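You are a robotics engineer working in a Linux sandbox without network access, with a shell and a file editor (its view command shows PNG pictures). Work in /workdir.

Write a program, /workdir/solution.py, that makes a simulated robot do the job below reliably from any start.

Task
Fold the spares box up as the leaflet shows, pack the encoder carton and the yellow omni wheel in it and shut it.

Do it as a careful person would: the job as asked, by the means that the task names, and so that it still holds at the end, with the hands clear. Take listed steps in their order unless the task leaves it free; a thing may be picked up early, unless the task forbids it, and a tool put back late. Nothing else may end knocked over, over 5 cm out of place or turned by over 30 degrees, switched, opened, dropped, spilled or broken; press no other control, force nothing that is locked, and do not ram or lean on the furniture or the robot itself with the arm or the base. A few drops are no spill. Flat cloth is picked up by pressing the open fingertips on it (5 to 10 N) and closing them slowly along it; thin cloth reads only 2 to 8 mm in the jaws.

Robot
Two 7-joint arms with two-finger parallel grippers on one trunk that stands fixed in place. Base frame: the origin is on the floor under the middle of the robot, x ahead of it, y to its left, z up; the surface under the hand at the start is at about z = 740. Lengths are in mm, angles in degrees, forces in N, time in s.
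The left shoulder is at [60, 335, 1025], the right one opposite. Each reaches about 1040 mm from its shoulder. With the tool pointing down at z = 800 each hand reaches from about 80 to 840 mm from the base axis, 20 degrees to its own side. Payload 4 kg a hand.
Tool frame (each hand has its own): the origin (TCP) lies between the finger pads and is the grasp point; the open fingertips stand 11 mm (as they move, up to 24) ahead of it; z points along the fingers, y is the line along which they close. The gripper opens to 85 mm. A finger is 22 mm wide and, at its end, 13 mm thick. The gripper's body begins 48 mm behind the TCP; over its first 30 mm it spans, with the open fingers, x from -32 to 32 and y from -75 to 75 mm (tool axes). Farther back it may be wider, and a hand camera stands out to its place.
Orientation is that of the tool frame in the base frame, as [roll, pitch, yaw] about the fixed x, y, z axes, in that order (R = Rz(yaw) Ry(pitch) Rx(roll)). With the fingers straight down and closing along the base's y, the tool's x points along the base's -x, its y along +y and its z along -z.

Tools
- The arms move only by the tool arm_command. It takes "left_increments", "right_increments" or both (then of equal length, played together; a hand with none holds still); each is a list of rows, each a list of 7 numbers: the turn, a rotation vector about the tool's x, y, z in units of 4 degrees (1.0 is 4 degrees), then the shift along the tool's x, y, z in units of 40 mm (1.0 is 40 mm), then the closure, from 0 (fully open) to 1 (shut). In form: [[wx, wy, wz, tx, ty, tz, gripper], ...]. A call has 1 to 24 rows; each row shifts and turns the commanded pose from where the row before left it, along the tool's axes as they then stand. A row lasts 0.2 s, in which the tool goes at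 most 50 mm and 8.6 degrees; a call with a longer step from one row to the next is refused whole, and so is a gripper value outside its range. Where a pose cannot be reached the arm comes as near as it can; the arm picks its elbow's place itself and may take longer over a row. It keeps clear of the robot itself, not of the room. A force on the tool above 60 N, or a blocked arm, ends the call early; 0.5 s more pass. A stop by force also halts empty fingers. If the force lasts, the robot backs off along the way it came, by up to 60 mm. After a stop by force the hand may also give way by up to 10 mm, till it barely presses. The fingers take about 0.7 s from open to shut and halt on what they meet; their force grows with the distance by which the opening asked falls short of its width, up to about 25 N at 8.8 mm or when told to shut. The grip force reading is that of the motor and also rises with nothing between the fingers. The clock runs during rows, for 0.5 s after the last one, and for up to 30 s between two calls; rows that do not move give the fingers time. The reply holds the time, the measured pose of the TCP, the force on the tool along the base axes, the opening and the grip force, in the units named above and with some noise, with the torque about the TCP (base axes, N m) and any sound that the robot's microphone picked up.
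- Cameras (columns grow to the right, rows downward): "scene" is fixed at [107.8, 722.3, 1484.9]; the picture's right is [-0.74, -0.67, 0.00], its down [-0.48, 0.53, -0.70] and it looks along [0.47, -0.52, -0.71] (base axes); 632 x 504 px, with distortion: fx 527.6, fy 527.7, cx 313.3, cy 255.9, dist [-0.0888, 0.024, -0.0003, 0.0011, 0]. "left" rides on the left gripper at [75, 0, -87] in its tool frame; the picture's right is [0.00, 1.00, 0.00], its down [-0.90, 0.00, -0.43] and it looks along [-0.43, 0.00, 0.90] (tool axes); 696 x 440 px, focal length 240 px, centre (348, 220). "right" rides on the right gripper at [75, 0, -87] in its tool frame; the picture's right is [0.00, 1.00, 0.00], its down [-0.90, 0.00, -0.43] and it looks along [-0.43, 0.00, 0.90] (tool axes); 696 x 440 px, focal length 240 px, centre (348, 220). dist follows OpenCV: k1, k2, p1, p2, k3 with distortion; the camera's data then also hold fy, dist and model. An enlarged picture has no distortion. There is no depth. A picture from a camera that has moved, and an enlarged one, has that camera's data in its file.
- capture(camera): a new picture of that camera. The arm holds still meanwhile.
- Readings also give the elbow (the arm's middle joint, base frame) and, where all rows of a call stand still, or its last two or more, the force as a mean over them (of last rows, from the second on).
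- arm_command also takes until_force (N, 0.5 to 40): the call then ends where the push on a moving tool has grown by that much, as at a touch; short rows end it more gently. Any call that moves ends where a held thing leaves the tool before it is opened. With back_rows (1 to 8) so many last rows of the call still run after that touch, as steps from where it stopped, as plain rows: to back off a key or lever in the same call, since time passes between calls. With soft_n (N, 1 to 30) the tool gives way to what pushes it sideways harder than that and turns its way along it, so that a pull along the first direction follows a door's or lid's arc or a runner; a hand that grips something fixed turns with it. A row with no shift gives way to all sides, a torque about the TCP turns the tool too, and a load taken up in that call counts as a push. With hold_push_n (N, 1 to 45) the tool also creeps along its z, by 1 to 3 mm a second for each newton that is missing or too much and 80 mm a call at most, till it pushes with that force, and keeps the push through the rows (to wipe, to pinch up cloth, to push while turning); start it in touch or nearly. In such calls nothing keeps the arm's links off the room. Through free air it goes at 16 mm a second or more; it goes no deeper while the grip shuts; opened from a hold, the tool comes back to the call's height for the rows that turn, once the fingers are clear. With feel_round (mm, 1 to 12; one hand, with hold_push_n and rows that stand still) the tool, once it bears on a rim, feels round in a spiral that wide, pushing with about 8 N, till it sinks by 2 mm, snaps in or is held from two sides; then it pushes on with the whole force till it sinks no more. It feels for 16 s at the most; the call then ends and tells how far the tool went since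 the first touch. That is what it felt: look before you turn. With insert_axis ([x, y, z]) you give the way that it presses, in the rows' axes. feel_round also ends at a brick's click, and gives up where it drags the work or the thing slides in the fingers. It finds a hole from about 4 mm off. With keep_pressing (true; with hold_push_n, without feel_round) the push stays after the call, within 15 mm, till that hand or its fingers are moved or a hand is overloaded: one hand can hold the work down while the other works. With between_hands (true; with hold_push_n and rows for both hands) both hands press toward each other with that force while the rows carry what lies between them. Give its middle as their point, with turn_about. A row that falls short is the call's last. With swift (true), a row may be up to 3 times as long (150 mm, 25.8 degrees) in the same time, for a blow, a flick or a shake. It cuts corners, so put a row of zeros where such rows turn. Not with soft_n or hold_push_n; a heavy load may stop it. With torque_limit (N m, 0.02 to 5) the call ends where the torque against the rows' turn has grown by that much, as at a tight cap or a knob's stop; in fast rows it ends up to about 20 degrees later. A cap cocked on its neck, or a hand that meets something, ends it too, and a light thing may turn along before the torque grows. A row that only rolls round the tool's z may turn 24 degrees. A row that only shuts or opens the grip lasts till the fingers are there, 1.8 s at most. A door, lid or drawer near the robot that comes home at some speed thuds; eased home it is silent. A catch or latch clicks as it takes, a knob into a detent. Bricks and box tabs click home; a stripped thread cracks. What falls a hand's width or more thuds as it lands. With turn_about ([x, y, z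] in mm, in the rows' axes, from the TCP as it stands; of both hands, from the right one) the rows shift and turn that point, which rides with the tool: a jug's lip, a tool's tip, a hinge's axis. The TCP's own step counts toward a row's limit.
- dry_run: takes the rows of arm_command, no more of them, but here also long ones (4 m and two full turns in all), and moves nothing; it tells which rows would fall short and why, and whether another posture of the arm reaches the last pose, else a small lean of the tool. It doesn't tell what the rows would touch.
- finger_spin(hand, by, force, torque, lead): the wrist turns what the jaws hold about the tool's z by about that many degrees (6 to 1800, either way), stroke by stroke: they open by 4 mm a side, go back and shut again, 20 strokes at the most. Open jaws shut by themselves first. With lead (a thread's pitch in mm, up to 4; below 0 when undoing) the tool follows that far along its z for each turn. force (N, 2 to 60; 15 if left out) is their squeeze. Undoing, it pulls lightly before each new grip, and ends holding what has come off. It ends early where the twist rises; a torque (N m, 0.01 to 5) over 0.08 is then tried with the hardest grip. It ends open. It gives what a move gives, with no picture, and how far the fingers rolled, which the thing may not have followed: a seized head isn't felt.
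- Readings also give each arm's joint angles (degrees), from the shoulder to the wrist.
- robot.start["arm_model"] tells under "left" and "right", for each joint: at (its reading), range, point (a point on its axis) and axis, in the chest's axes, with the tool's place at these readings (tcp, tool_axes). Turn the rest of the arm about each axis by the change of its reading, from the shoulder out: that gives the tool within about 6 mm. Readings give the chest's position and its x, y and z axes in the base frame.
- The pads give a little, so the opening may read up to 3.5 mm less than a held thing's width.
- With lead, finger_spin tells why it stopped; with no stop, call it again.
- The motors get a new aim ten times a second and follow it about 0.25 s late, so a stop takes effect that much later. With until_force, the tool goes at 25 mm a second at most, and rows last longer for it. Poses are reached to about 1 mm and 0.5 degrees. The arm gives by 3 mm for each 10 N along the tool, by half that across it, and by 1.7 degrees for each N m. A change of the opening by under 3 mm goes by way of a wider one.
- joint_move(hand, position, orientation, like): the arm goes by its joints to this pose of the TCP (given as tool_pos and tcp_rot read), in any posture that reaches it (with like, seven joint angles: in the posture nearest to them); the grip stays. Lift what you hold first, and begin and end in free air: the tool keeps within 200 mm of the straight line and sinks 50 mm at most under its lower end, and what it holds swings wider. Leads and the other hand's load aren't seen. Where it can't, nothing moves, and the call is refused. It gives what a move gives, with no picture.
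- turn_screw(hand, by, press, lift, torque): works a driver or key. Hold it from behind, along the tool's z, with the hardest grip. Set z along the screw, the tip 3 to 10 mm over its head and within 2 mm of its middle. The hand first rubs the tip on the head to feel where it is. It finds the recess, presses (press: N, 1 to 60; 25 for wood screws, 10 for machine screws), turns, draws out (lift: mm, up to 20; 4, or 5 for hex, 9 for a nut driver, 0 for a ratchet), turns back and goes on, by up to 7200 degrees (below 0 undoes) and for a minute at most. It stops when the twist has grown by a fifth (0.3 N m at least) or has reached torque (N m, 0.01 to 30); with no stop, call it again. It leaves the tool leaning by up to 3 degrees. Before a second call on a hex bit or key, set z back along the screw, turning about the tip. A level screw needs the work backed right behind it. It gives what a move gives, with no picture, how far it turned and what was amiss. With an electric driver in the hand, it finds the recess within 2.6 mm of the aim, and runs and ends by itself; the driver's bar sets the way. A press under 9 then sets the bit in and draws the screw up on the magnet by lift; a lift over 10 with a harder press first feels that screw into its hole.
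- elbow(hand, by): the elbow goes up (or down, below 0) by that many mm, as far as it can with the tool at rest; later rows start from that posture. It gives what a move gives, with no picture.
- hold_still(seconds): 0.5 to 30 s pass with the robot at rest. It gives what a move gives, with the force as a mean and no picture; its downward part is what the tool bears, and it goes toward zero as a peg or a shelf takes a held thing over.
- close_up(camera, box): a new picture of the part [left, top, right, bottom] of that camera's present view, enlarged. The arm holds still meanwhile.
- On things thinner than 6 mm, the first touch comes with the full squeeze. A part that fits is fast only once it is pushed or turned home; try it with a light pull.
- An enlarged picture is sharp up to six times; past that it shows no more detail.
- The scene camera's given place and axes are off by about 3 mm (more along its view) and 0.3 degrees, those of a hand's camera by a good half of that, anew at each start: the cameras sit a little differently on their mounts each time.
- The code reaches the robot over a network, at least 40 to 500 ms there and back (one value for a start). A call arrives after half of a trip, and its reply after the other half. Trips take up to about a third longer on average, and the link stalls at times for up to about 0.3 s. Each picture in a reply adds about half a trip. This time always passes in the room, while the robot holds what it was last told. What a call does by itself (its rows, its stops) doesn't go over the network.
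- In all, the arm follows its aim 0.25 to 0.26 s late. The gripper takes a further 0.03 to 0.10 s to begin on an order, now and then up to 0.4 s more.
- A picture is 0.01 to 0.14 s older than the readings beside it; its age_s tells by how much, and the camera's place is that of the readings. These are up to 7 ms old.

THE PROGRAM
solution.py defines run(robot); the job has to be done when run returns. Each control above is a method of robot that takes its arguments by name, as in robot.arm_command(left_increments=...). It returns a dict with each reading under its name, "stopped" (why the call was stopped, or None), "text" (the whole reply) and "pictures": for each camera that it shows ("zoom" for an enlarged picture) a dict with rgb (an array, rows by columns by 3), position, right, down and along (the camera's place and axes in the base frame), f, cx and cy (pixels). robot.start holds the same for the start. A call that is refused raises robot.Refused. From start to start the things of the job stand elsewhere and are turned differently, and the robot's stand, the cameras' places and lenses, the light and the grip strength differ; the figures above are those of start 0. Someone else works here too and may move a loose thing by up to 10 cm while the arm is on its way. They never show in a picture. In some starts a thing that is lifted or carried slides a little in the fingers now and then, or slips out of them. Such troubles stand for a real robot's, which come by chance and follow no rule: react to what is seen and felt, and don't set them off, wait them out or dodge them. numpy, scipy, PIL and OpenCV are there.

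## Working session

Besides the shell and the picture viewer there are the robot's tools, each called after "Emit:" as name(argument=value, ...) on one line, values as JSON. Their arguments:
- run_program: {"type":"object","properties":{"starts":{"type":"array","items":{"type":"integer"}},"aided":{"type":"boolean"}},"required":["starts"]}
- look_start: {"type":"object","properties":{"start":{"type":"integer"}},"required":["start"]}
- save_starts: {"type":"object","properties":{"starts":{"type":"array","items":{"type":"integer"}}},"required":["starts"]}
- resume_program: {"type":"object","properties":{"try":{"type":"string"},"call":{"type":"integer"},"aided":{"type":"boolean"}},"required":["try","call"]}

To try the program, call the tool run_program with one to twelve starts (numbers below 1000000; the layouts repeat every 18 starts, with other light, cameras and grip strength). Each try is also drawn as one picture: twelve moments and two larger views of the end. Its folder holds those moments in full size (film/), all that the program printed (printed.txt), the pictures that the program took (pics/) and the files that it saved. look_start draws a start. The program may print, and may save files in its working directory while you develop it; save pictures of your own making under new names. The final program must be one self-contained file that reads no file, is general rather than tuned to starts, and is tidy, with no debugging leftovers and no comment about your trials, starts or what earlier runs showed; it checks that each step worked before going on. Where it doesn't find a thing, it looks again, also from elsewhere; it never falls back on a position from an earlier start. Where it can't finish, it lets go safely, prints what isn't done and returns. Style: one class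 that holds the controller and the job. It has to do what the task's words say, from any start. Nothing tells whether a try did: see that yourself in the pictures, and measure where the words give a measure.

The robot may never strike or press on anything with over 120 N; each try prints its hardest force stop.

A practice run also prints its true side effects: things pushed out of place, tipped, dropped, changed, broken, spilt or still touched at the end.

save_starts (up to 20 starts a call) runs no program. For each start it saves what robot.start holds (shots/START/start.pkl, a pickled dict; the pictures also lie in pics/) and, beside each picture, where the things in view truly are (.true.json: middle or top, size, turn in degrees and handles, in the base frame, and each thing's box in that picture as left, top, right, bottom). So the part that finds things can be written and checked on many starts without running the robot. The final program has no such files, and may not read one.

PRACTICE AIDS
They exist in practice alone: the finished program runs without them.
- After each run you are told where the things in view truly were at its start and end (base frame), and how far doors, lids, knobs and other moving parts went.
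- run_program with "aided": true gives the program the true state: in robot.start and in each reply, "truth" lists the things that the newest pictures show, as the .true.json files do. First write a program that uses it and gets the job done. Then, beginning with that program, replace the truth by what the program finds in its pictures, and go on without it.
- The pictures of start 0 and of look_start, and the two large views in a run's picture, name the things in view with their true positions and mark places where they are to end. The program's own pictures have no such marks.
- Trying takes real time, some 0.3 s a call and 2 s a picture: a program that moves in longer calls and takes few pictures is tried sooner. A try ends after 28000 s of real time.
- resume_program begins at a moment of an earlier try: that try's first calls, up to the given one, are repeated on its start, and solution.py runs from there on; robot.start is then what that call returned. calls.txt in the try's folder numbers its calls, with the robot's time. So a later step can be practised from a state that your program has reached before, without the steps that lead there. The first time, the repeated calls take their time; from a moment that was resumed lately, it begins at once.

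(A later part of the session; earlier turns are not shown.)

Emit:
run_program(starts=[3,2,4,15], aided=true)

```text
start 3: the program ran to its end; ended at 277 s after 137 calls; force stops 0; side effects: none; picture: runs/053_start3/film.png
truly, at the start (base frame, mm): spares box middle [471.0, 153.0, 741.0], turned -179.0 degrees; encoder carton middle [464.0, 374.0, 749.0], turned -167.0 degrees; spares box inside top [471.0, 151.0, 743.0], turned -179.0 degrees; yellow omni wheel middle [336.0, -240.0, 748.0], turned 156.0 degrees; spares box inner wall middle [468.0, 287.0, 741.0], turned to 0.0 degrees (shut 90.0, open 0.0); spares box right lid wing middle [381.0, -7.0, 741.0], turned to 0.0 degrees (shut 90.0, open 0.0); spares box wall top middle [468.0, 260.0, 741.0], turned to -0.0 degrees (shut 90.0, open 0.0); leaflet middle [714.0, 240.0, 873.0], turned -85.0 degrees; spares box left front ear middle [574.0, 238.0, 741.0], turned to -0.0 degrees (shut 90.0, open 0.0); spares box front wall middle [469.0, 233.0, 741.0], turned to -0.0 degrees (shut 90.0, open 0.0); spares box right back ear middle [368.0, 71.0, 741.0], turned to 0.0 degrees (shut 90.0, open 0.0); spares box lid middle [475.0, -2.0, 741.0], turned to -0.0 degrees (shut 90.0, open 0.0); spares box lid flap middle [477.0, -73.0, 741.0], turned to 0.0 degrees (shut 90.0, open 0.0); spares box back wall middle [473.0, 73.0, 741.0], turned to -0.0 degrees (shut 90.0, open 0.0); spares box right side middle [366.0, 150.0, 741.0], turned to -0.0 degrees (shut 90.0, open 0.0); spares box right front ear middle [364.0, 233.0, 741.0], turned to -0.0 degrees (shut 90.0, open 0.0)
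truly, at the end (base frame, mm): spares box middle [444.0, 86.0, 741.0], turned 179.0 degrees; encoder carton middle [464.0, 374.0, 749.0], turned -167.0 degrees; spares box inside top [444.0, 85.0, 743.0], turned 179.0 degrees; yellow omni wheel middle [336.0, -240.0, 748.0], turned 156.0 degrees; spares box wall top middle [446.0, 140.0, 788.0], turned to 92.1 degrees (shut 90.0, open 0.0); spares box front wall middle [446.0, 143.0, 765.0], turned to 89.4 degrees (shut 90.0, open 0.0); spares box inner wall middle [445.0, 136.0, 765.0], turned to 87.1 degrees (shut 90.0, open 0.0); leaflet middle [717.0, 240.0, 873.0], turned -85.0 degrees; spares box lid flap middle [440.0, -139.0, 742.0], turned to -0.0 degrees (shut 90.0, open 0.0); spares box right side middle [363.0, 88.0, 765.0], turned to 90.0 degrees (shut 90.0, open 0.0)
truly, parts that move: spares box inner wall turns from 90 (shut) to 0 (open) degrees: 0 at the start, 0 to 110.1 on the way, 87.1 at the end; spares box right lid wing turns from 90 (shut) to 0 (open) degrees: 0 at the start, 0 to 0 on the way, 0 at the end; spares box wall top turns from 90 (shut) to 0 (open) degrees: -0 at the start, -0 to 98.4 on the way, 92.1 at the end; spares box left front ear turns from 90 (shut) to 0 (open) degrees: -0 at the start, -27.9 to 154.7 on the way, 89.6 at the end; spares box front wall turns from 90 (shut) to 0 (open) degrees: -0 at the start, -0.2 to 90.6 on the way, 89.4 at the end; spares box right back ear turns from 90 (shut) to 0 (open) degrees: 0 at the start, -56.8 to 157.7 on the way, 85.8 at the end; spares box lid turns from 90 (shut) to 0 (open) degrees: -0 at the start, -0.2 to -0 on the way, -0 at the end; spares box lid flap turns from 90 (shut) to 0 (open) degrees: 0 at the start, 0 to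 0 on the way, -0 at the end
The box is folded, packed and shut.

start 2: the program ran to its end; ended at 336 s after 178 calls; force stops 0; side effects: none; picture: runs/053_start2/film.png
truly, at the start (base frame, mm): spares box middle [420.0, -173.0, 741.0], turned -67.0 degrees; encoder carton middle [452.0, 152.0, 749.0], turned -175.0 degrees; spares box inside top [422.0, -173.0, 743.0], turned -67.0 degrees; yellow omni wheel middle [580.0, -318.0, 748.0], turned 140.0 degrees; orange ball middle [602.0, -442.0, 765.0], turned 96.0 degrees; ball dish middle [602.0, -442.0, 749.0], turned -87.0 degrees; spares box right side middle [461.0, -270.0, 741.0], turned to -0.0 degrees (shut 90.0, open 0.0); spares box right front ear middle [385.0, -302.0, 741.0], turned to -0.0 degrees (shut 90.0, open 0.0); spares box right back ear middle [534.0, -240.0, 741.0], turned to 0.0 degrees (shut 90.0, open 0.0); spares box left side middle [380.0, -76.0, 741.0], turned to -0.0 degrees (shut 90.0, open 0.0); spares box left back ear middle [454.0, -46.0, 741.0], turned to 0.0 degrees (shut 90.0, open 0.0); spares box left front ear middle [304.0, -108.0, 741.0], turned to -0.0 degrees (shut 90.0, open 0.0); spares box left lid wing middle [530.0, -26.0, 741.0], turned to 0.0 degrees (shut 90.0, open 0.0); spares box right lid wing middle [602.0, -199.0, 741.0], turned to 0.0 degrees (shut 90.0, open 0.0); spares box back wall middle [495.0, -142.0, 741.0], turned to -0.0 degrees (shut 90.0, open 0.0); spares box front wall middle [346.0, -204.0, 741.0], turned to -0.0 degrees (shut 90.0, open 0.0)
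truly, at the end (base frame, mm): spares box middle [477.0, -10.0, 741.0], turned 1.0 degrees; encoder carton middle [365.0, 325.0, 749.0], turned -175.0 degrees; spares box inside top [477.0, -8.0, 743.0], turned 1.0 degrees; yellow omni wheel middle [580.0, -318.0, 748.0], turned 140.0 degrees; orange ball middle [602.0, -442.0, 765.0], turned 96.0 degrees; ball dish middle [602.0, -442.0, 749.0], turned -87.0 degrees; spares box lid flap middle [475.0, 216.0, 742.0], turned to 0.0 degrees (shut 90.0, open 0.0); spares box left lid wing middle [382.0, 147.0, 742.0], turned to 0.0 degrees (shut 90.0, open 0.0); spares box lid middle [476.0, 145.0, 742.0], turned to -0.0 degrees (shut 90.0, open 0.0)
truly, parts that move: spares box right side turns from 90 (shut) to 0 (open) degrees: -0 at the start, -0 to 146.7 on the way, 89.4 at the end; spares box right front ear turns from 90 (shut) to 0 (open) degrees: -0 at the start, -27.9 to 154 on the way, 89.6 at the end; spares box right back ear turns from 90 (shut) to 0 (open) degrees: 0 at the start, -27.9 to 156 on the way, 84.5 at the end; spares box left side turns from 90 (shut) to 0 (open) degrees: -0 at the start, -0 to 154.1 on the way, 90 at the end; spares box left back ear turns from 90 (shut) to 0 (open) degrees: 0 at the start, -56.8 to 158.7 on the way, 86.3 at the end; spares box left front ear turns from 90 (shut) to 0 (open) degrees: -0 at the start, -56.9 to 158.2 on the way, 89.6 at the end; spares box left lid wing turns from 90 (shut) to 0 (open) degrees: 0 at the start, 0 to 0.1 on the way, 0 at the end; spares box right lid wing turns from 90 (shut) to 0 (open) degrees: 0 at the start, 0 to 0 on the way, -0 at the end
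The box is folded, packed and shut.

start 4: the program ran to its end; ended at 339 s after 178 calls; force stops 1, the hardest at 60 N; side effects: none; picture: runs/053_start4/film.png
truly, at the start (base frame, mm): spares box middle [522.0, 66.0, 741.0], turned -26.0 degrees; encoder carton middle [387.0, 325.0, 749.0], turned 167.0 degrees; spares box inside top [522.0, 67.0, 743.0], turned -26.0 degrees; yellow omni wheel middle [442.0, -159.0, 748.0], turned 131.0 degrees; spares box left lid wing middle [507.0, 249.0, 741.0], turned to 0.0 degrees (shut 90.0, open 0.0); spares box left back ear middle [463.0, 184.0, 741.0], turned to 0.0 degrees (shut 90.0, open 0.0); spares box lid middle [590.0, 205.0, 741.0], turned to -0.0 degrees (shut 90.0, open 0.0); spares box back wall middle [557.0, 138.0, 741.0], turned to -0.0 degrees (shut 90.0, open 0.0); spares box lid flap middle [621.0, 269.0, 741.0], turned to 0.0 degrees (shut 90.0, open 0.0); spares box inner wall middle [463.0, -54.0, 741.0], turned to 0.0 degrees (shut 90.0, open 0.0); spares box left side middle [427.0, 112.0, 741.0], turned to -0.0 degrees (shut 90.0, open 0.0); spares box wall top middle [475.0, -30.0, 741.0], turned to -0.0 degrees (shut 90.0, open 0.0); spares box front wall middle [486.0, -6.0, 741.0], turned to -0.0 degrees (shut 90.0, open 0.0); spares box left front ear middle [391.0, 38.0, 741.0], turned to -0.0 degrees (shut 90.0, open 0.0); spares box right front ear middle [580.0, -54.0, 741.0], turned to -0.0 degrees (shut 90.0, open 0.0); spares box right lid wing middle [675.0, 166.0, 741.0], turned to 0.0 degrees (shut 90.0, open 0.0)
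truly, at the end (base frame, mm): spares box middle [481.0, 20.0, 741.0], turned 1.0 degrees; encoder carton middle [387.0, 325.0, 749.0], turned 167.0 degrees; spares box inside top [481.0, 21.0, 743.0], turned 1.0 degrees; yellow omni wheel middle [410.0, -267.0, 748.0], turned 131.0 degrees; orange ball middle [530.0, -352.0, 765.0], turned 123.0 degrees; ball dish middle [530.0, -352.0, 749.0], turned -60.0 degrees; spares box lid flap middle [478.0, 245.0, 742.0], turned to 0.0 degrees (shut 90.0, open 0.0); spares box left lid wing middle [385.0, 176.0, 742.0], turned to 0.0 degrees (shut 90.0, open 0.0); spares box lid middle [479.0, 175.0, 742.0], turned to -0.1 degrees (shut 90.0, open 0.0); spares box right lid wing middle [573.0, 179.0, 742.0], turned to 0.0 degrees (shut 90.0, open 0.0); spares box back wall middle [480.0, 100.0, 742.0], turned to 0.0 degrees (shut 90.0, open 0.0); spares box left back ear middle [425.0, 74.0, 765.0], turned to 85.6 degrees (shut 90.0, open 0.0)
truly, parts that move: spares box left lid wing turns from 90 (shut) to 0 (open) degrees: 0 at the start, 0 to 0 on the way, 0 at the end; spares box left back ear turns from 90 (shut) to 0 (open) degrees: 0 at the start, -67.1 to 157.9 on the way, 85.6 at the end; spares box lid turns from 90 (shut) to 0 (open) degrees: -0 at the start, -0.2 to 0.1 on the way, -0.1 at the end; spares box back wall turns from 90 (shut) to 0 (open) degrees: -0 at the start, -0.1 to 3.9 on the way, 0 at the end; spares box lid flap turns from 90 (shut) to 0 (open) degrees: 0 at the start, 0 to 0 on the way, 0 at the end; spares box inner wall turns from 90 (shut) to 0 (open) degrees: 0 at the start, 0 to 109.7 on the way, 85.1 at the end; spares box left side turns from 90 (shut) to 0 (open) degrees: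 -0 at the start, -0 to 157.3 on the way, 89.9 at the end; spares box wall top turns from 90 (shut) to 0 (open) degrees: -0 at the start, -0 to 98.2 on the way, 94 at the end
The box is folded, packed and shut.

start 15: the program ran to its end; ended at 310 s after 144 calls; force stops 0; side effects: none; picture: runs/053_start15/film.png
truly, at the start (base frame, mm): spares box middle [464.0, -99.0, 741.0], turned 180.0 degrees; encoder carton middle [416.0, 211.0, 749.0], turned 123.0 degrees; spares box inside top [464.0, -101.0, 743.0], turned 180.0 degrees; yellow omni wheel middle [292.0, -497.0, 748.0], turned 161.0 degrees; spares box left front ear middle [569.0, -17.0, 741.0], turned to -0.0 degrees (shut 90.0, open 0.0); spares box inner wall middle [464.0, 34.0, 741.0], turned to 0.0 degrees (shut 90.0, open 0.0); spares box wall top middle [464.0, 8.0, 741.0], turned to -0.0 degrees (shut 90.0, open 0.0); spares box front wall middle [464.0, -19.0, 741.0], turned to -0.0 degrees (shut 90.0, open 0.0); spares box left side middle [569.0, -99.0, 741.0], turned to -0.0 degrees (shut 90.0, open 0.0); leaflet middle [787.0, -97.0, 873.0], turned -88.0 degrees; spares box right front ear middle [359.0, -17.0, 741.0], turned to -0.0 degrees (shut 90.0, open 0.0); spares box left back ear middle [569.0, -179.0, 741.0], turned to 0.0 degrees (shut 90.0, open 0.0); spares box right side middle [359.0, -99.0, 741.0], turned to -0.0 degrees (shut 90.0, open 0.0); spares box back wall middle [464.0, -179.0, 741.0], turned to -0.0 degrees (shut 90.0, open 0.0); orange ball middle [456.0, -405.0, 765.0], turned 106.0 degrees; spares box right back ear middle [359.0, -179.0, 741.0], turned to 0.0 degrees (shut 90.0, open 0.0)
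truly, at the end (base frame, mm): spares box middle [475.0, -38.0, 741.0], turned 178.0 degrees; encoder carton middle [416.0, 211.0, 749.0], turned 123.0 degrees; spares box inside top [475.0, -40.0, 743.0], turned 178.0 degrees; yellow omni wheel middle [292.0, -497.0, 748.0], turned 161.0 degrees; orange ball middle [456.0, -405.0, 765.0], turned 106.0 degrees; ball dish middle [456.0, -405.0, 749.0], turned -77.0 degrees; spares box lid flap middle [465.0, -264.0, 742.0], turned to 0.0 degrees (shut 90.0, open 0.0); spares box lid middle [468.0, -194.0, 742.0], turned to -0.2 degrees (shut 90.0, open 0.0); spares box right lid wing middle [374.0, -192.0, 742.0], turned to 0.0 degrees (shut 90.0, open 0.0); spares box left lid wing middle [562.0, -200.0, 742.0], turned to 0.0 degrees (shut 90.0, open 0.0); spares box back wall middle [471.0, -119.0, 742.0], turned to 0.2 degrees (shut 90.0, open 0.0); spares box right back ear middle [417.0, -92.0, 765.0], turned to 84.4 degrees (shut 90.0, open 0.0); spares box left back ear middle [528.0, -96.0, 765.0], turned to 84.9 degrees (shut 90.0, open 0.0)
truly, parts that move: spares box left front ear turns from 90 (shut) to 0 (open) degrees: -0 at the start, -27.9 to 156.1 on the way, 89.6 at the end; spares box inner wall turns from 90 (shut) to 0 (open) degrees: 0 at the start, 0 to 108.9 on the way, 88.4 at the end; spares box wall top turns from 90 (shut) to 0 (open) degrees: -0 at the start, -0 to 98.3 on the way, 90.7 at the end; spares box front wall turns from 90 (shut) to 0 (open) degrees: -0 at the start, -0.1 to 90.5 on the way, 89.4 at the end; spares box left side turns from 90 (shut) to 0 (open) degrees: -0 at the start, -0 to 146.7 on the way, 89.3 at the end; spares box right front ear turns from 90 (shut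) to 0 (open) degrees: -0 at the start, -58.6 to 157 on the way, 89.6 at the end; spares box left back ear turns from 90 (shut) to 0 (open) degrees: 0 at the start, -27.9 to 155.9 on the way, 84.9 at the end; spares box right side turns from 90 (shut) to 0 (open) degrees: -0 at the start, -0 to 154.7 on the way, 90 at the end
The box is folded, packed and shut.
```

```bash
cd /workdir; for d in runs/053*; do echo "#### $d"; sed -n '/== step 3/,$p' $d/log.txt | sed 's/_front F//; s/ *\([]\[]\) */\1/g; s/  */ /g' | cut -c1-150 | head -22; done
```

```text
#### runs/053_start15
== step 3 <lambda> from call 84
91 223s look 0.02[475. -41.5 267.1]err[1. -1.5 0.1]
95 234s look 0.02[475.5 -43.6 267.1]err[1.5 -1.6 0.1]
 98 crease[0. -3. 0.]w 30.8 tip[1.2 -79.5 23.2]box[-0.6 -1.6]front=7 top=59 inner=22 E+-=85 E--=86 S+=86 S-=91
 100 crease[1. 1. 0.]w 3.2 tip[0.8 -105.9 22.4]box[-0.6 -1.6]front=7 top=62 inner=21 E+-=85 E--=86 S+=86 S-=91
 102 crease[-0. -7. 2.]w 2.7 tip[0.9 -96.9 25.1]box[-0.6 -1.6]front=12 top=93 inner=16 E+-=85 E--=86 S+=86 S-=91
 104 crease[2. -2. -2.]w 2.7 tip[1. -66.9 62.9]box[-0.6 -1.6]front=67 top=44 inner=7 E+-=87 E--=88 S+=86 S-=89
 106 crease[-1. 0. -0.]w 30.3 tip[0.2 -82.2 111.2]box[-0.7 -2.6]front=30 top=48 inner=10 E+-=85 E--=86 S+=86 S-=89
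108 256s look 0.02[475.9 -44.1 267.3]err[0.9 -3.1 0.3]front=27/30 top=31 inner=31/10
 110 close[1. -1. -0.]w 38.3 tip[1.3 -87.9 64.4]box[-0.7 -2.6]front=39 top=62 inner=11 E+-=85 E--=86 S+=86 S-=89
 112 close[-1. -3. 2.]w 38.3 tip[1.2 -33.8 66.8]box[-0.7 -2.6]front=87 top=52 inner=10 E+-=89 E--=89 S+=85 S-=88
 114 close[-1. -1. 3.]w 38.3 tip[0.5 -21.4 42.1]box[-0.7 -2.6]front=90 top=86 inner=16 E+-=94 E--=91 S+=89 S-=89
 116 close[-0. -2. 6.]w 39.3 tip[2.2 -20.9 25.8]box[-0.7 -2.6]front=90 top=98 inner=26 E+-=92 E--=90 S+=90 S-=90
 118 close[-1. -1. 3.]w 38.0 tip[2.9 -22.7 18.9]box[-0.7 -2.6]front=90 top=98 inner=38 E+-=90 E--=90 S+=90 S-=90
 124 close[3. 0. -3.]w 19.2 tip[1.7 -42.1 15.1]box[0.3 -3.7]front=89 top=82 inner=84 E+-=90 E--=90 S+=90 S-=90
 126 close[0. -4. 2.]w 35.9 tip[2.5 -26.4 7.3]box[0.2 -4.7]front=90 top=83 inner=61 E+-=90 E--=90 S+=89 S-=90
 128 close[4. -2. -0.]w 16.5 tip[2. -45.2 13.2]box[0.2 -4.7]front=89 top=75 inner=95 E+-=90 E--=90 S+=89 S-=90
 130 close[3. -3. -1.]w 10.4 tip[1.8 -51.4 12.9]box[0.2 -4.7]front=90 top=70 inner=109 E+-=90 E--=90 S+=89 S-=90
 !! 131 289.5['heard: click, click']
 132 close[-5. -11. 24.]w 9.2 tip[2.8 -52.9 1.7]box[0.2 -4.7]front=90 top=81 inner=100 E+-=90 E--=90 S+=89 S-=90
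 134 close[1. -0. 0.]w 29.4 tip[1.2 -38.6 49.4]box[0.2 -4.7]front=90 top=81 inner=98 E+-=90 E--=90 S+=89 S-=90
137 295s look 0.02[477.8 -39.7 267.3]err[1.8 -1.7 -0.7]
#### runs/053_start2
== step 3 <lambda> from call 121
129 261s look 0.02[476.8 -7.6 90.9]err[-0.2 0.4 -0.1]
133 273s look 0.03[476.4 -6. 90.9]err[-0.6 2. -0.1]
 136 crease[0. -2. 1.]w 30.3 tip[1.8 -80.3 21.7]box[0.6 -2.]front=5 top=62 inner=19 E+-=84 E--=86 S+=86 S-=90
 138 crease[1. 1. 1.]w 2.7 tip[1.2 -106.4 21.1]box[0.6 -2.]front=6 top=62 inner=21 E+-=84 E--=86 S+=86 S-=90
 140 crease[1. -7. 2.]w 3.3 tip[1. -97. 23.]box[0.6 -2.]front=11 top=95 inner=15 E+-=84 E--=86 S+=86 S-=90
 142 crease[3. -2. -3.]w 3.3 tip[1. -67.8 61.3]box[0.6 -2.]front=66 top=45 inner=7 E+-=86 E--=88 S+=85 S-=89
 144 crease[-1. -0. 0.]w 30.0 tip[-1.1 -83. 110.8]box[0.6 -2.]front=29 top=49 inner=9 E+-=84 E--=86 S+=85 S-=89
146 292s look 0.02[476.6 -5.1 90.4]err[-0.4 2.9 0.4]front=27/29 top=33 inner=28/9
 148 close[1. -1. 1.]w 37.7 tip[2.3 -89.1 65.3]box[1.6 -2.]front=39 top=62 inner=10 E+-=84 E--=86 S+=85 S-=89
 150 close[2. -3. 1.]w 38.0 tip[2.1 -34.4 67.3]box[1.6 -2.]front=86 top=53 inner=9 E+-=90 E--=89 S+=84 S-=88
 152 close[-0. -2. 3.]w 38.0 tip[1. -21.9 41.2]box[1.6 -2.]front=90 top=89 inner=15 E+-=94 E--=91 S+=89 S-=89
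 154 close[0. -3. 6.]w 38.9 tip[1.6 -21.3 25.9]box[1.6 -2.]front=91 top=98 inner=26 E+-=92 E--=90 S+=90 S-=90
 156 close[0. -4. 6.]w 34.2 tip[1.6 -25.7 9.3]box[0.6 -2.]front=90 top=97 inner=44 E+-=90 E--=90 S+=90 S-=90
 162 close[4. -2. -3.]w 16.7 tip[2.3 -44.9 14.7]box[2.6 -4.]front=89 top=76 inner=93 E+-=90 E--=90 S+=90 S-=90
 164 close[4. -4. -5.]w 9.6 tip[2.1 -52.6 12.1]box[2.6 -4.]front=90 top=71 inner=109 E+-=90 E--=90 S+=89 S-=90
 !! 165 318.0['heard: click, click']
 166 close[-4. -11. 23.]w 9.4 tip[3.4 -53. 1.7]box[2.6 -4.]front=90 top=83 inner=98 E+-=90 E--=90 S+=89 S-=90
 168 close[-1. 1. 0.]w 29.5 tip[0.2 -39.8 50.3]box[2.6 -4.]front=89 top=82 inner=97 E+-=90 E--=90 S+=89 S-=90
171 323s look 0.02[479.3 -8.3 90.5]err[0.3 2.7 0.5]
cpu 38.208251965
#### runs/053_start3
== step 3 <lambda> from call 85
92 209s look 0.02[443.7 87.3 268.7]err[-0.3 -0.7 -0.3]
96 220s look 0.02[444.2 85.4 268.7]err[-0.8 -1.6 -0.3]
 99 crease[0. -3. 2.]w 30.5 tip[0. -79.8 19.5]box[0.7 -1.7]front=6 top=59 inner=23 E+-=84 E--=86 S+=86 S-=90
 101 crease[-0. 1. 0.]w 3.4 tip[0. -105.9 20.3]box[0.7 -1.7]front=7 top=62 inner=20 E+-=84 E--=86 S+=86 S-=90
 103 crease[0. -8. 2.]w 2.9 tip[0.3 -98.2 21.9]box[0.7 -1.7]front=11 top=94 inner=16 E+-=84 E--=86 S+=86 S-=90
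 105 crease[2. -2. -2.]w 2.9 tip[0.6 -66.5 61.1]box[0.7 -1.7]front=69 top=41 inner=8 E+-=86 E--=88 S+=85 S-=89
 107 crease[1. -1. -0.]w 29.9 tip[0.5 -84.1 109.6]box[0.7 -2.7]front=31 top=48 inner=11 E+-=84 E--=87 S+=85 S-=89
109 239s look 0.02[444.4 84.8 268.9]err[-0.6 -3.2 -0.1]front=28/31 top=31 inner=31/11
 111 close[1. -1. 1.]w 38.7 tip[-1.1 -87.5 64.9]box[0.7 -2.7]front=40 top=60 inner=12 E+-=84 E--=87 S+=85 S-=89
 113 close[-1. -2. 0.]w 38.7 tip[-0.3 -33.3 65.9]box[0.7 -2.7]front=88 top=52 inner=11 E+-=91 E--=89 S+=84 S-=89
 115 close[0. -1. 3.]w 38.7 tip[-0. -21.6 39.]box[0.7 -2.7]front=90 top=89 inner=18 E+-=94 E--=90 S+=89 S-=89
 117 close[-0. 1. 4.]w 38.7 tip[0.2 -22. 21.5]box[0.7 -2.7]front=91 top=98 inner=32 E+-=92 E--=90 S+=90 S-=90
 119 close[-0. -1. 4.]w 36.0 tip[0. -24.5 6.1]box[0.7 -2.7]front=90 top=98 inner=46 E+-=90 E--=90 S+=90 S-=90
 121 close[-0. 1. -5.]w 16.2 tip[-0.6 -43.9 11.2]box[0.7 -2.7]front=89 top=74 inner=96 E+-=90 E--=90 S+=90 S-=90
 123 close[1. -2. -9.]w 9.5 tip[-0.1 -50.9 9.2]box[1.7 -2.7]front=90 top=70 inner=110 E+-=90 E--=90 S+=90 S-=90
 !! 124 258.1['heard: click, click']
 125 close[-8. -9. 25.]w 9.2 tip[0.8 -51.1 1.8]box[1.7 -2.7]front=90 top=81 inner=100 E+-=90 E--=90 S+=90 S-=90
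 127 close[-1. 0. 1.]w 30.5 tip[0.4 -38.1 50.7]box[1.7 -2.7]front=90 top=81 inner=98 E+-=90 E--=90 S+=90 S-=90
130 263s look 0.03[445.9 87.6 268.6]err[-0.1 -0.4 -0.4]
cpu 36.728653467
#### runs/053_start4
== step 3 <lambda> from call 98
106 238s look 0.02[480.1 21.8 91.3]err[-0.9 1.8 0.3]
110 249s look 0.02[480.8 22.7 91.3]err[-0.2 1.7 0.3]
 113 crease[0. -3. -0.]w 30.8 tip[-0.5 -81.6 23.1]box[0.1 -1.7]front=9 top=54 inner=23 E+-=84 E--=87 S+=86 S-=92
 115 crease[1. 2. 0.]w 2.7 tip[-0.9 -106.4 22.4]box[0.1 -1.7]front=9 top=58 inner=23 E+-=84 E--=87 S+=86 S-=92
 117 crease[0. -7. 1.]w 3.2 tip[-0.9 -97.2 24.1]box[0.1 -1.7]front=13 top=91 inner=17 E+-=84 E--=87 S+=86 S-=92
 119 crease[2. -2. -4.]w 3.2 tip[-0.9 -67. 62.6]box[0.1 -1.7]front=67 top=42 inner=8 E+-=86 E--=88 S+=85 S-=90
 121 crease[0. -0. -0.]w 30.2 tip[-1.6 -82.9 110.2]box[0.1 -1.7]front=31 top=47 inner=10 E+-=84 E--=87 S+=85 S-=90
123 268s look 0.02[480.8 24.1 91.]err[-0.2 3.1 -0.]front=28/31 top=31 inner=30/10
 125 close[-0. -1. 1.]w 37.2 tip[0.1 -87.3 65.7]box[0.1 -1.7]front=40 top=60 inner=12 E+-=84 E--=87 S+=85 S-=90
 127 close[0. -2. 2.]w 38.0 tip[0.8 -33.6 65.6]box[0.1 -1.7]front=87 top=53 inner=11 E+-=90 E--=89 S+=84 S-=90
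 129 close[0. -2. 2.]w 38.6 tip[-0.1 -21.4 40.2]box[0.1 -2.7]front=90 top=88 inner=17 E+-=94 E--=90 S+=89 S-=90
 131 close[0. -2. 6.]w 39.2 tip[1.3 -21.1 24.4]box[0.1 -2.7]front=90 top=98 inner=28 E+-=92 E--=90 S+=90 S-=90
 133 close[-0. -3. 2.]w 37.4 tip[0.7 -23. 5.8]box[0.1 -2.7]front=90 top=98 inner=44 E+-=90 E--=90 S+=90 S-=90
 135 close[2. 1. -5.]w 17.3 tip[0.5 -42.6 12.5]box[0.1 -1.7]front=89 top=76 inner=94 E+-=90 E--=90 S+=90 S-=90
 137 close[2. -2. -7.]w 9.7 tip[0.2 -50.3 10.1]box[0.1 -2.7]front=90 top=70 inner=110 E+-=90 E--=90 S+=90 S-=90
 !! 138 288.6['heard: click, click']
 139 close[-6. -10. 23.]w 9.1 tip[1.5 -50.9 1.6]box[0.1 -2.7]front=90 top=81 inner=100 E+-=90 E--=90 S+=90 S-=90
 141 close[-1. 0. 0.]w 29.5 tip[0.9 -37.5 48.6]box[0.1 -2.7]front=90 top=81 inner=98 E+-=90 E--=90 S+=90 S-=90
 !! 143 293.5['stopped in row 3 (left hand): the force on the tool passed its limit at 60 N (the readings are from after the stop); the commanded pose
TROUBLE 144 lock_front stopped in row 3 (left hand): the force on the tool passed its limit at 60 N (the readings are from after the stop); the comman
RETRY lock_front () 1
```

```bash
cd /workdir && wc -l dev/main.py && sed -n 1,420p dev/main.py
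```

```text
1232 dev/main.py
"""Folds the spares box, packs the encoder carton and the omni wheel in it and shuts it.

Lengths are in mm, angles in degrees, forces in N. The box frame has its origin on the table under
the middle of the floor panel; v points to the lid, u across it and away from the robot, z up.
"""
import re
from itertools import product

import cv2
import numpy as np
from scipy import ndimage
from scipy.spatial.transform import Rotation

SIDE = {'left': 1, 'right': -1}
STAY = (None, None, None)
OPEN = 85.0
CARD = 3.0
CAMERA_OUT = 75.0
POSE = ['x', 'y', 'heading']
CELL = 5.0
MAP_X, MAP_Y = np.arange(50, 1050, CELL), np.arange(-850, 850, CELL)
CELLS = np.stack(np.meshgrid(MAP_X, MAP_Y, indexing='ij'), axis=-1)

# length, width, and the two heights between which a thing has its full outline
CARTON, WHEEL = 'encoder carton', 'omni wheel'
GOODS = {CARTON: (66, 40, 1, 18), WHEEL: (56, 56, 8, 14)}


def cs(angle):
    return np.array([np.cos(np.radians(angle)), np.sin(np.radians(angle))])


def wrap(angle, period=360):
    return (angle + period / 2) % period - period / 2


def mirrored(half):
    return half + [(-u, v) for u, v in half[::-1]]


def blank_panels():
    """The flat blank as name: (parent, point on the hinge, azimuth from the hinge outward, outline)."""
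    panels = {
        'floor': (None, (0, 0), 0, mirrored([(81.5, -56.5), (81.5, 56.5)])),
        'front': ('floor', (0, -56.5), -90, mirrored([(82.5, -103.5), (82.5, -56.5)])),
        'top': ('front', (0, -103.5), -90, mirrored([(79, -110.4), (82.5, -103.5)])),
        'inner': ('top', (0, -110.4), -90, mirrored([(76, -157.8), (79, -110.4)])),
        'back': ('floor', (0, 56.5), 90, mirrored([(81.5, 56.5), (81.5, 103.5)])),
        'lid': ('back', (0, 103.5), 90, mirrored([(77.5, 103.5), (77.5, 206.5)])),
        'flap': ('lid', (0, 206.5), 90, mirrored([(72, 206.5), (60, 245)])),
    }
    for su in (1, -1):
        side = [(81.5, -53.3), (128.5, -53.3), (128.5, 53.3), (81.5, 53.3)]
        wing = [(77, 110), (83, 111), (93, 117), (101, 125), (116, 152), (116, 184), (77, 198.5)]
        panels['side', su] = ('floor', (su * 81.5, 0), 90 - 90 * su, np.array(side) * (su, 1))
        panels['wing', su] = ('lid', (su * 77, 0), 90 - 90 * su, np.array(wing) * (su, 1))
        for sv, end in ((-1, 113.5), (1, 107)):
            ear = [(84.5, 53.3), (126.5, 53.3), (126.5, end - 20), (116.5, end), (84.5, end)]
            panels['ear', su, sv] = (('side', su), (0, sv * 53.3), 90 * sv, np.array(ear) * (su, sv))
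    return panels


def cut_edges(name):
    """The edges of a panel that are no hinge, as (corner, next corner, outward normal)."""
    outline = np.array(PANELS[name][3], float)
    hinges = [(at, cs(az)) for key, (parent, at, az, _) in PANELS.items() if parent and name in (key, parent)]
    edges = []
    for i, a in enumerate(outline):
        j = (i + 1) % len(outline)
        middle, along = (a + outline[j]) / 2, outline[j] - a
        normal = np.array([along[1], -along[0]]) / np.hypot(*along)
        if all(abs((middle - at) @ out) > 1 for at, out in hinges):
            edges.append((i, j, normal * np.sign(normal @ (middle - outline.mean(0)))))
    return edges


def rim(corners, count):
    """Points spread along a closed outline."""
    ring = np.array(corners + corners[:1], float)
    run = np.r_[0, np.cumsum(np.hypot(*np.diff(ring, axis=0).T))]
    return np.column_stack([np.interp(np.linspace(0, run[-1], count), run, axis) for axis in ring.T])


PANELS = blank_panels()
CUT_EDGES = {name: cut_edges(name) for name in PANELS}
LOCKED = {'front': 89.4, 'top': 81, 'inner': 98, ('side', 1): 89.7, ('side', -1): 89.7,
          ('ear', 1, -1): 89.6, ('ear', -1, -1): 89.6}
MOUNT = {(hand, k): 2.0 if k < 3 else 0.2 for hand in SIDE for k in range(6)}
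# the state of box and cameras, and about how much of each part moves the picture by a pixel
PER_PIXEL = {'x': 0.7, 'y': 0.7, 'heading': 0.3, **dict.fromkeys(PANELS, 1.6),
             **{(hand, k): 0.8 if k < 3 else 0.2 for hand, k in MOUNT}}
BLANK_RIM = rim(mirrored([(76, -159), (80, -114), (118, -114), (128, -90), (128, 88), (116, 108), (116, 184),
                          (76, 202), (60, 245)]), 80)
# what blank and fingers cover during the folding
WORK_RIM = rim(mirrored([(25, -190), (80, -162), (150, -108), (150, 190), (62, 248), (20, 278)]), 80)
WORK_AREA = np.concatenate([WORK_RIM, 0.7 * WORK_RIM[::2], 0.35 * WORK_RIM[::4]])


def fingers_down(azimuth):
    """Tool axes with the fingers straight down and the camera at that azimuth."""
    x, z = np.array([*cs(azimuth), 0]), np.array([0, 0, -1.0])
    return np.column_stack([x, np.cross(z, x), z])


def leaning(lean, azimuth):
    """Tool axes with the hand's body leaning toward `lean` by as many degrees as that vector is long."""
    return Rotation.from_rotvec([-lean[1], lean[0], 0], degrees=True).as_matrix() @ fingers_down(azimuth)


def lean_and_azimuth(axes, hand):
    """The inverse of leaning(); the azimuth is counted inside the range of that hand's wrist."""
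    body = -axes[:, 2]
    lean = body[:2] / max(np.hypot(*body[:2]), 1e-9) * np.degrees(np.arccos(np.clip(body[2], -1, 1)))
    x = Rotation.from_rotvec([lean[1], -lean[0], 0], degrees=True).apply(axes[:, 0])
    middle = -37 * SIDE[hand]
    return np.array([*lean, middle + wrap(np.degrees(np.arctan2(x[1], x[0])) - middle)])


def tip_ahead(width):
    """How far the fingertips stand ahead of the TCP at an opening."""
    return np.sqrt(57.15 ** 2 - (width / 2 - 5.2) ** 2) - 32.2


def placed(points, poses):
    """Points of the flat blank on the table, for poses [..., (x, y, heading)]."""
    poses = np.asarray(poses, float)[..., None, :]
    c, s = cs(poses[..., 2])
    u, v = np.asarray(points, float).T
    return np.stack([poses[..., 0] + u * s + v * c, poses[..., 1] - u * c + v * s], axis=-1)


def lookup(field, points):
    """The values of a table map at points [..., (x, y)]."""
    index = np.rint((np.asarray(points) - CELLS[0, 0]) / CELL).astype(int)
    return field[index[..., 0].clip(0, len(MAP_X) - 1), index[..., 1].clip(0, len(MAP_Y) - 1)]


def footprint(points):
    """The map cells inside the convex hull of some points."""
    mask = np.zeros(CELLS.shape[:2], np.uint8)
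    index = np.rint((np.reshape(points, (-1, 2)) - CELLS[0, 0]) / CELL).astype(np.int32)
    return cv2.fillConvexPoly(mask, cv2.convexHull(index[:, ::-1].copy()), 1) > 0


def clearance(taken):
    """Each map cell's distance from the taken cells; below zero inside them."""
    return CELL * (ndimage.distance_transform_edt(~taken) - ndimage.distance_transform_edt(taken))


class Trouble(Exception):
    """A step did not go as planned."""


class BoxPacker:
    def __init__(self, robot):
        self.robot = robot
        self.readings = dict(robot.start)
        self.aim = {}
        for hand in SIDE:
            self.take_aim(hand, OPEN)
        self.table = 740.0
        self.table_colour = {}
        self.goods = {}
        self.carrying = False
        self.flip = 1
        self.front_hand = self.lid_hand = None
        self.bent = []
        self.held = None
        self.clicks = 0
        self.clear_z = 110
        self.on_top = self.room = None
        self.state = dict.fromkeys(PER_PIXEL, 0.0)

    # ------------------------------------------------------------------ arms

    def call(self, tool, **arguments):
        reply = getattr(self.robot, tool)(**arguments)
        self.readings.update(reply)
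        self.clicks += reply['text'].count('click')
        return reply

    def measured(self, hand):
        axes = Rotation.from_euler('xyz', self.readings[hand + '_tcp_rot'], degrees=True).as_matrix()
        return np.array(self.readings[hand + '_tool_pos'], float), axes

    def take_aim(self, hand, width=None):
        self.aim[hand] = (*self.measured(hand), self.aim[hand][2] if width is None else width)

    def spread(self, hand, way, step):
        """Fills a way of (position, axes, opening) with poses one row apart; None keeps what was."""
        position, axes, width = self.aim[hand]
        turn = lean_and_azimuth(axes, hand)
        path = []
        for goal, goal_axes, goal_width in way:
            goal = position if goal is None else goal
            goal_turn = turn if goal_axes is None else lean_and_azimuth(goal_axes, hand)
            width = width if goal_width is None else goal_width
            rows = max(1, np.linalg.norm(goal - position) / step, np.linalg.norm(goal_turn - turn) / 7.6)
            for t in np.linspace(0, 1, int(np.ceil(rows - 1e-6)) + 1)[1:]:
                between = turn + t * (goal_turn - turn)
                path.append((position + t * (goal - position), leaning(between[:2], between[2]), width))
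            position, turn = goal, goal_turn
        return path

    def rows(self, hand, path):
        position, axes, _ = self.aim[hand]
        rows = []
        for goal, goal_axes, width in path:
            turn = Rotation.from_matrix(axes.T @ goal_axes).as_rotvec(degrees=True)
            rows.append([float(x) for x in (*turn / 4, *axes.T @ (goal - position) / 40,
                                            np.clip(1 - width / OPEN, 0, 1))])
            position, axes = goal, goal_axes
        return rows

    def move_both(self, ways, step=40, **options):
        """Takes each hand along its way, at most `step` mm a row, and returns the last reply."""
        paths = {hand: self.spread(hand, way, step) for hand, way in ways.items()}
        count = max(map(len, paths.values()))
        paths = {hand: path + path[-1:] * (count - len(path)) for hand, path in paths.items()}
        for first in range(0, count, 24):
            parts = {hand: path[first:first + 24] for hand, path in paths.items()}
            rows = {hand + '_increments': self.rows(hand, part) for hand, part in parts.items()}
            reply = self.call('arm_command', **rows, **options)
            self.aim.update({hand: part[-1] for hand, part in parts.items()})
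            why = reply['stopped'] or ('out of reach' if 'out of reach' in reply['text'] else None)
            if why is None:
                continue
            self.after_stop(paths)
            if 'left the tool' in why and not self.carrying:
                # lifting half-open fingers off the card can read as a lost grip
                row = re.search(r'in row (\d+)', reply['text'])
                done = first + (int(row.group(1)) if row else 1)
                return self.move_both({hand: path[done:] or path[-1:] for hand, path in paths.items()},
                                      step, **options)
            if 'until_force' in options and reply['stopped'] and 'left the tool' not in why:
                break
            raise Trouble(why)
        return reply

    def after_stop(self, moved):
        """A stop leaves both hands aiming where they are, so one that pins the box has to press anew."""
        aims = dict(self.aim)
        for hand in SIDE:
            self.take_aim(hand)
        if self.held and self.held[0] not in moved:
            self.move(self.held[0], [aims[self.held[0]], STAY], 8)

    def move(self, hand, way, step=40, **options):
        return self.move_both({hand: way}, step, **options)

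    def upright(self, x, y, z, azimuth, width=OPEN):
        """The pose with the fingers straight down and their tips z over the table at (x, y)."""
        return np.array([x, y, self.table + z + tip_ahead(width)]), fingers_down(azimuth), width

    def raised(self, hand, z):
        """The hand's pose, lifted so that its TCP is at least z over the table."""
        position, axes, width = self.aim[hand]
        return np.array([*position[:2], max(position[2], self.table + z)]), axes, width

    def rise(self, hand, z=None):
        z = z or self.clear_z
        if self.aim[hand][0][2] < self.table + z - 2:
            self.move(hand, [self.raised(hand, z)])
            self.take_aim(hand)

    def stand_aside(self, hand):
        self.rise(hand, 190)
        self.move(hand, [self.upright(420, SIDE[hand] * 470, 230, SIDE[hand] * 90)])

    def press(self, hand, pose_at, z, push):
        """Sets the fingers down on a face z over the table and presses with about that force."""
        self.move(hand, [pose_at(z + 87), pose_at(z + 7)])
        depth = push / 2.4
        for _ in range(4):
            self.move(hand, [pose_at(z - depth), STAY, STAY], 8)
            missing = push - self.readings[hand + '_mean force'][2]
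            if missing < 0.15 * push:
                return
            depth += missing / 2.2
        raise Trouble('the fingers found nothing to press on')

    # ------------------------------------------------------------- box frame

    def box_frame(self, state=None):
        state = state or self.state
        c, s = cs(state['heading'])
        axes = np.array([[self.flip * s, c, 0], [-self.flip * c, s, 0], [0, 0, 1]])
        return np.array([state['x'], state['y'], self.table]), axes

    def box_pose(self):
        return np.array([self.state[key] for key in POSE])

    def in_box(self, xy):
        origin, axes = self.box_frame()
        return axes[:2, :2].T @ (xy - origin[:2])

    def pose(self, tip, camera, lean=(0, 0), width=0, pad=None, x=0):
        """The hand's pose with a point of its fingertips at `tip`, all in the box frame.

        camera: the azimuth at which the hand camera stands out; lean: where the hand's body leans;
        pad: the azimuth of the finger whose inner edge is meant (else the middle between the fingers);
        x: the point's place across the finger, toward the camera.
        """
        origin, axes = self.box_frame()
        flat = axes[:2, :2]
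        outward = flat @ cs(camera)
        tool = leaning(flat @ lean, np.degrees(np.arctan2(outward[1], outward[0])))
        y = 0 if pad is None else np.sign(tool[:2, 1] @ flat @ cs(pad)) * width / 2
        return origin + axes @ tip - tool @ (x, y, tip_ahead(width)), tool, width

    def pad_tip(self, hand, pad):
        """Where the inner edge of the fingertip at azimuth `pad` is, in the box frame."""
        origin, axes = self.box_frame()
        position, tool = self.measured(hand)
        width = self.readings[hand + '_width']
        y = np.sign(tool[:2, 1] @ axes[:2, :2] @ cs(pad)) * width / 2
        return axes.T @ (position + tool @ (0, y, tip_ahead(width)) - origin)

    def force(self, hand):
        return self.box_frame()[1].T @ self.readings[hand + '_mean force']

    # ---------------------------------------------------------------- seeing

    def shoot(self, hand):
        """A picture of the hand's camera, with its colours as log ratios to the table's."""
        view = dict(self.call('capture', camera=hand)['pictures'][hand], hand=hand)
        level = np.log(cv2.GaussianBlur(view['rgb'].astype(np.float32), (0, 0), 0.7) + 2)
        colour = np.dstack([level[..., 0] - level[..., 2], level[..., 0] - level[..., 1], level[..., 0]])
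        if hand not in self.table_colour:
            middle = (abs(CELLS[..., 0] - 460) < 150) & (abs(CELLS[..., 1]) < 550)
            seen = self.on_table(view, colour, np.nan)[middle]
            seen = seen[seen[:, 2] > np.nanpercentile(seen[:, 2], 90) - 0.4]
            self.table_colour[hand] = np.median(seen[seen[:, 0] < np.percentile(seen[:, 0], 10) + 0.15], axis=0)
        view['colour'] = colour - self.table_colour[hand]
        warm, red, light = view['colour'].transpose(2, 0, 1)
        view['brown'] = np.clip((warm - 0.1) / 0.3, 0, 1)
        view[CARTON] = (red < -0.22) & (light > -2.2)
        view[WHEEL] = (warm > 0.78) & (red < 0.3 * warm) & (light > -1.0)
        foreign = (light < -1.25 + 0.5 * (view['brown'] < 0.5) * (light < -0.95)) | view[CARTON] | (warm > 0.85)
        view['usable'] = (~ndimage.binary_dilation(foreign, iterations=2)).astype(np.float32)
        return view

    def camera(self, view, state=None):
        """The camera's place and axes, corrected for how it sits on its mount."""
        error = np.array([(state or self.state)[view['hand'], k] for k in range(6)])
        axes = np.column_stack([view['right'], view['down'], view['along']])
        return view['position'] + axes @ error[:3], axes @ Rotation.from_rotvec(error[3:], degrees=True).as_matrix()

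    def project(self, view, points):
        position, axes = self.camera(view)
        local = (points - position) @ axes
        return local[..., :2] / np.maximum(local[..., 2:], 1) * view['f'] + (view['cx'] - 0.5, view['cy'] - 0.5)

    def back_project(self, view, pixels, z):
        position, axes = self.camera(view)
        rays = np.c_[(pixels + 0.5 - (view['cx'], view['cy'])) / view['f'], np.ones(len(pixels))] @ axes.T
        return position[:2] + rays[:, :2] * (self.table + z - position[2]) / np.minimum(rays[:, 2:], -1e-3)

    def on_table(self, view, image, outside=0):
        """An image of that view, laid onto the table map."""
        pixels = self.project(view, np.dstack([CELLS, np.full(CELLS.shape[:2], self.table)])).astype(np.float32)
        return cv2.remap(image.astype(np.float32), pixels, None, cv2.INTER_NEAREST, borderValue=[outside] * 3)

    def faces(self, state, eye, axes):
        """The box's faces that look toward a camera, as (corners, normal, is brown) in its axes."""
        origin, box = self.box_frame(state)
        frames = {None: (axes.T @ box, axes.T @ (origin + (0, 0, CARD / 2) - eye))}
        for name, (parent, hinge, azimuth, outline) in PANELS.items():
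            out, hinge = np.array([*cs(azimuth), 0]), np.array([*hinge, 0])
            fold = cv2.Rodrigues(np.array([out[1], -out[0], 0]) * np.radians(state[name]))[0]
            turn, shift = frames[parent]
            turn, shift = frames[name] = turn @ fold, shift + turn @ (hinge - fold @ hinge)
            middle, normal = outline @ turn[:, :2].T + shift, turn[:, 2]
            inside = normal @ middle[0] < 0
            near = normal * CARD / 2 * (1 if inside else -1)
            yield middle + near, normal, inside
            for i, j, outward in CUT_EDGES[name]:
                outward = turn[:, :2] @ outward
                if outward @ middle[i] < 0:
                    yield middle[[i, j, j, i]] + np.outer([1, 1, -1, -1], near), outward, True

    def render(self, view, state, window, scale):
        """Where the view would show the card's brown, in a window (left, top, right, bottom)."""
        size = np.rint(np.subtract(window[2:], window[:2]) * scale).astype(int)
        brown, nearness = np.zeros((2, size[1], size[0]), np.float32)
        f, centre = view['f'] * scale, (np.array([view['cx'], view['cy']]) - window[:2]) * scale - 0.5
        xs, ys = (((np.arange(n) - c) / f).astype(np.float32) for n, c in zip(size, centre))
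        for corners, normal, is_brown in self.faces(state, *self.camera(view, state)):
            depth = corners[:, 2]
            if depth.min() < 10:
                continue
            pixels = corners[:, :2] / depth[:, None] * f + centre
            low = np.clip(pixels.min(0), 0, size).astype(int)
            high = np.clip(pixels.max(0) + 2, 0, size).astype(int)
            if (high <= low).any():
                continue
            cut = np.s_[low[1]:high[1], low[0]:high[0]]
            mask = np.zeros(brown[cut].shape, np.uint8)
            cv2.fillConvexPoly(mask, np.rint((pixels - low) * 16).astype(np.int32), 1, cv2.LINE_8, 4)
            a, b, c = (normal / (normal @ corners[0] or 1e-6)).tolist()
            near = np.clip(a * xs[cut[1]] + (b * ys[cut[0], None] + c), 1 / depth.max(), 1 / depth.min())
            front = (mask > 0) & (near > nearness[cut])
            np.copyto(nearness[cut], near, 'unsafe', front)
            brown[cut][front] = is_brown
        return brown

    def comparer(self, view, coarse):
        """A function that gives the differences between a state's look and the view, `coarse` px apart."""
        height, width = view['brown'].shape
        origin, axes = self.box_frame()
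        reach = 150 + 12 * coarse
        corners = np.array(list(product((-reach, reach), (-reach - 20, reach + 110), (0, 60)))) @ axes.T + origin
        pixels = self.project(view, corners)
        low = np.clip(pixels.min(0), 0, (width - 40, height - 40)).astype(int)
        high = np.clip(pixels.max(0), low + 40, (width, height)).astype(int)
        size = tuple(np.rint((high - low) / coarse).astype(int))

        def shrunk(image):
            return cv2.resize(image, size, interpolation=cv2.INTER_AREA)
```

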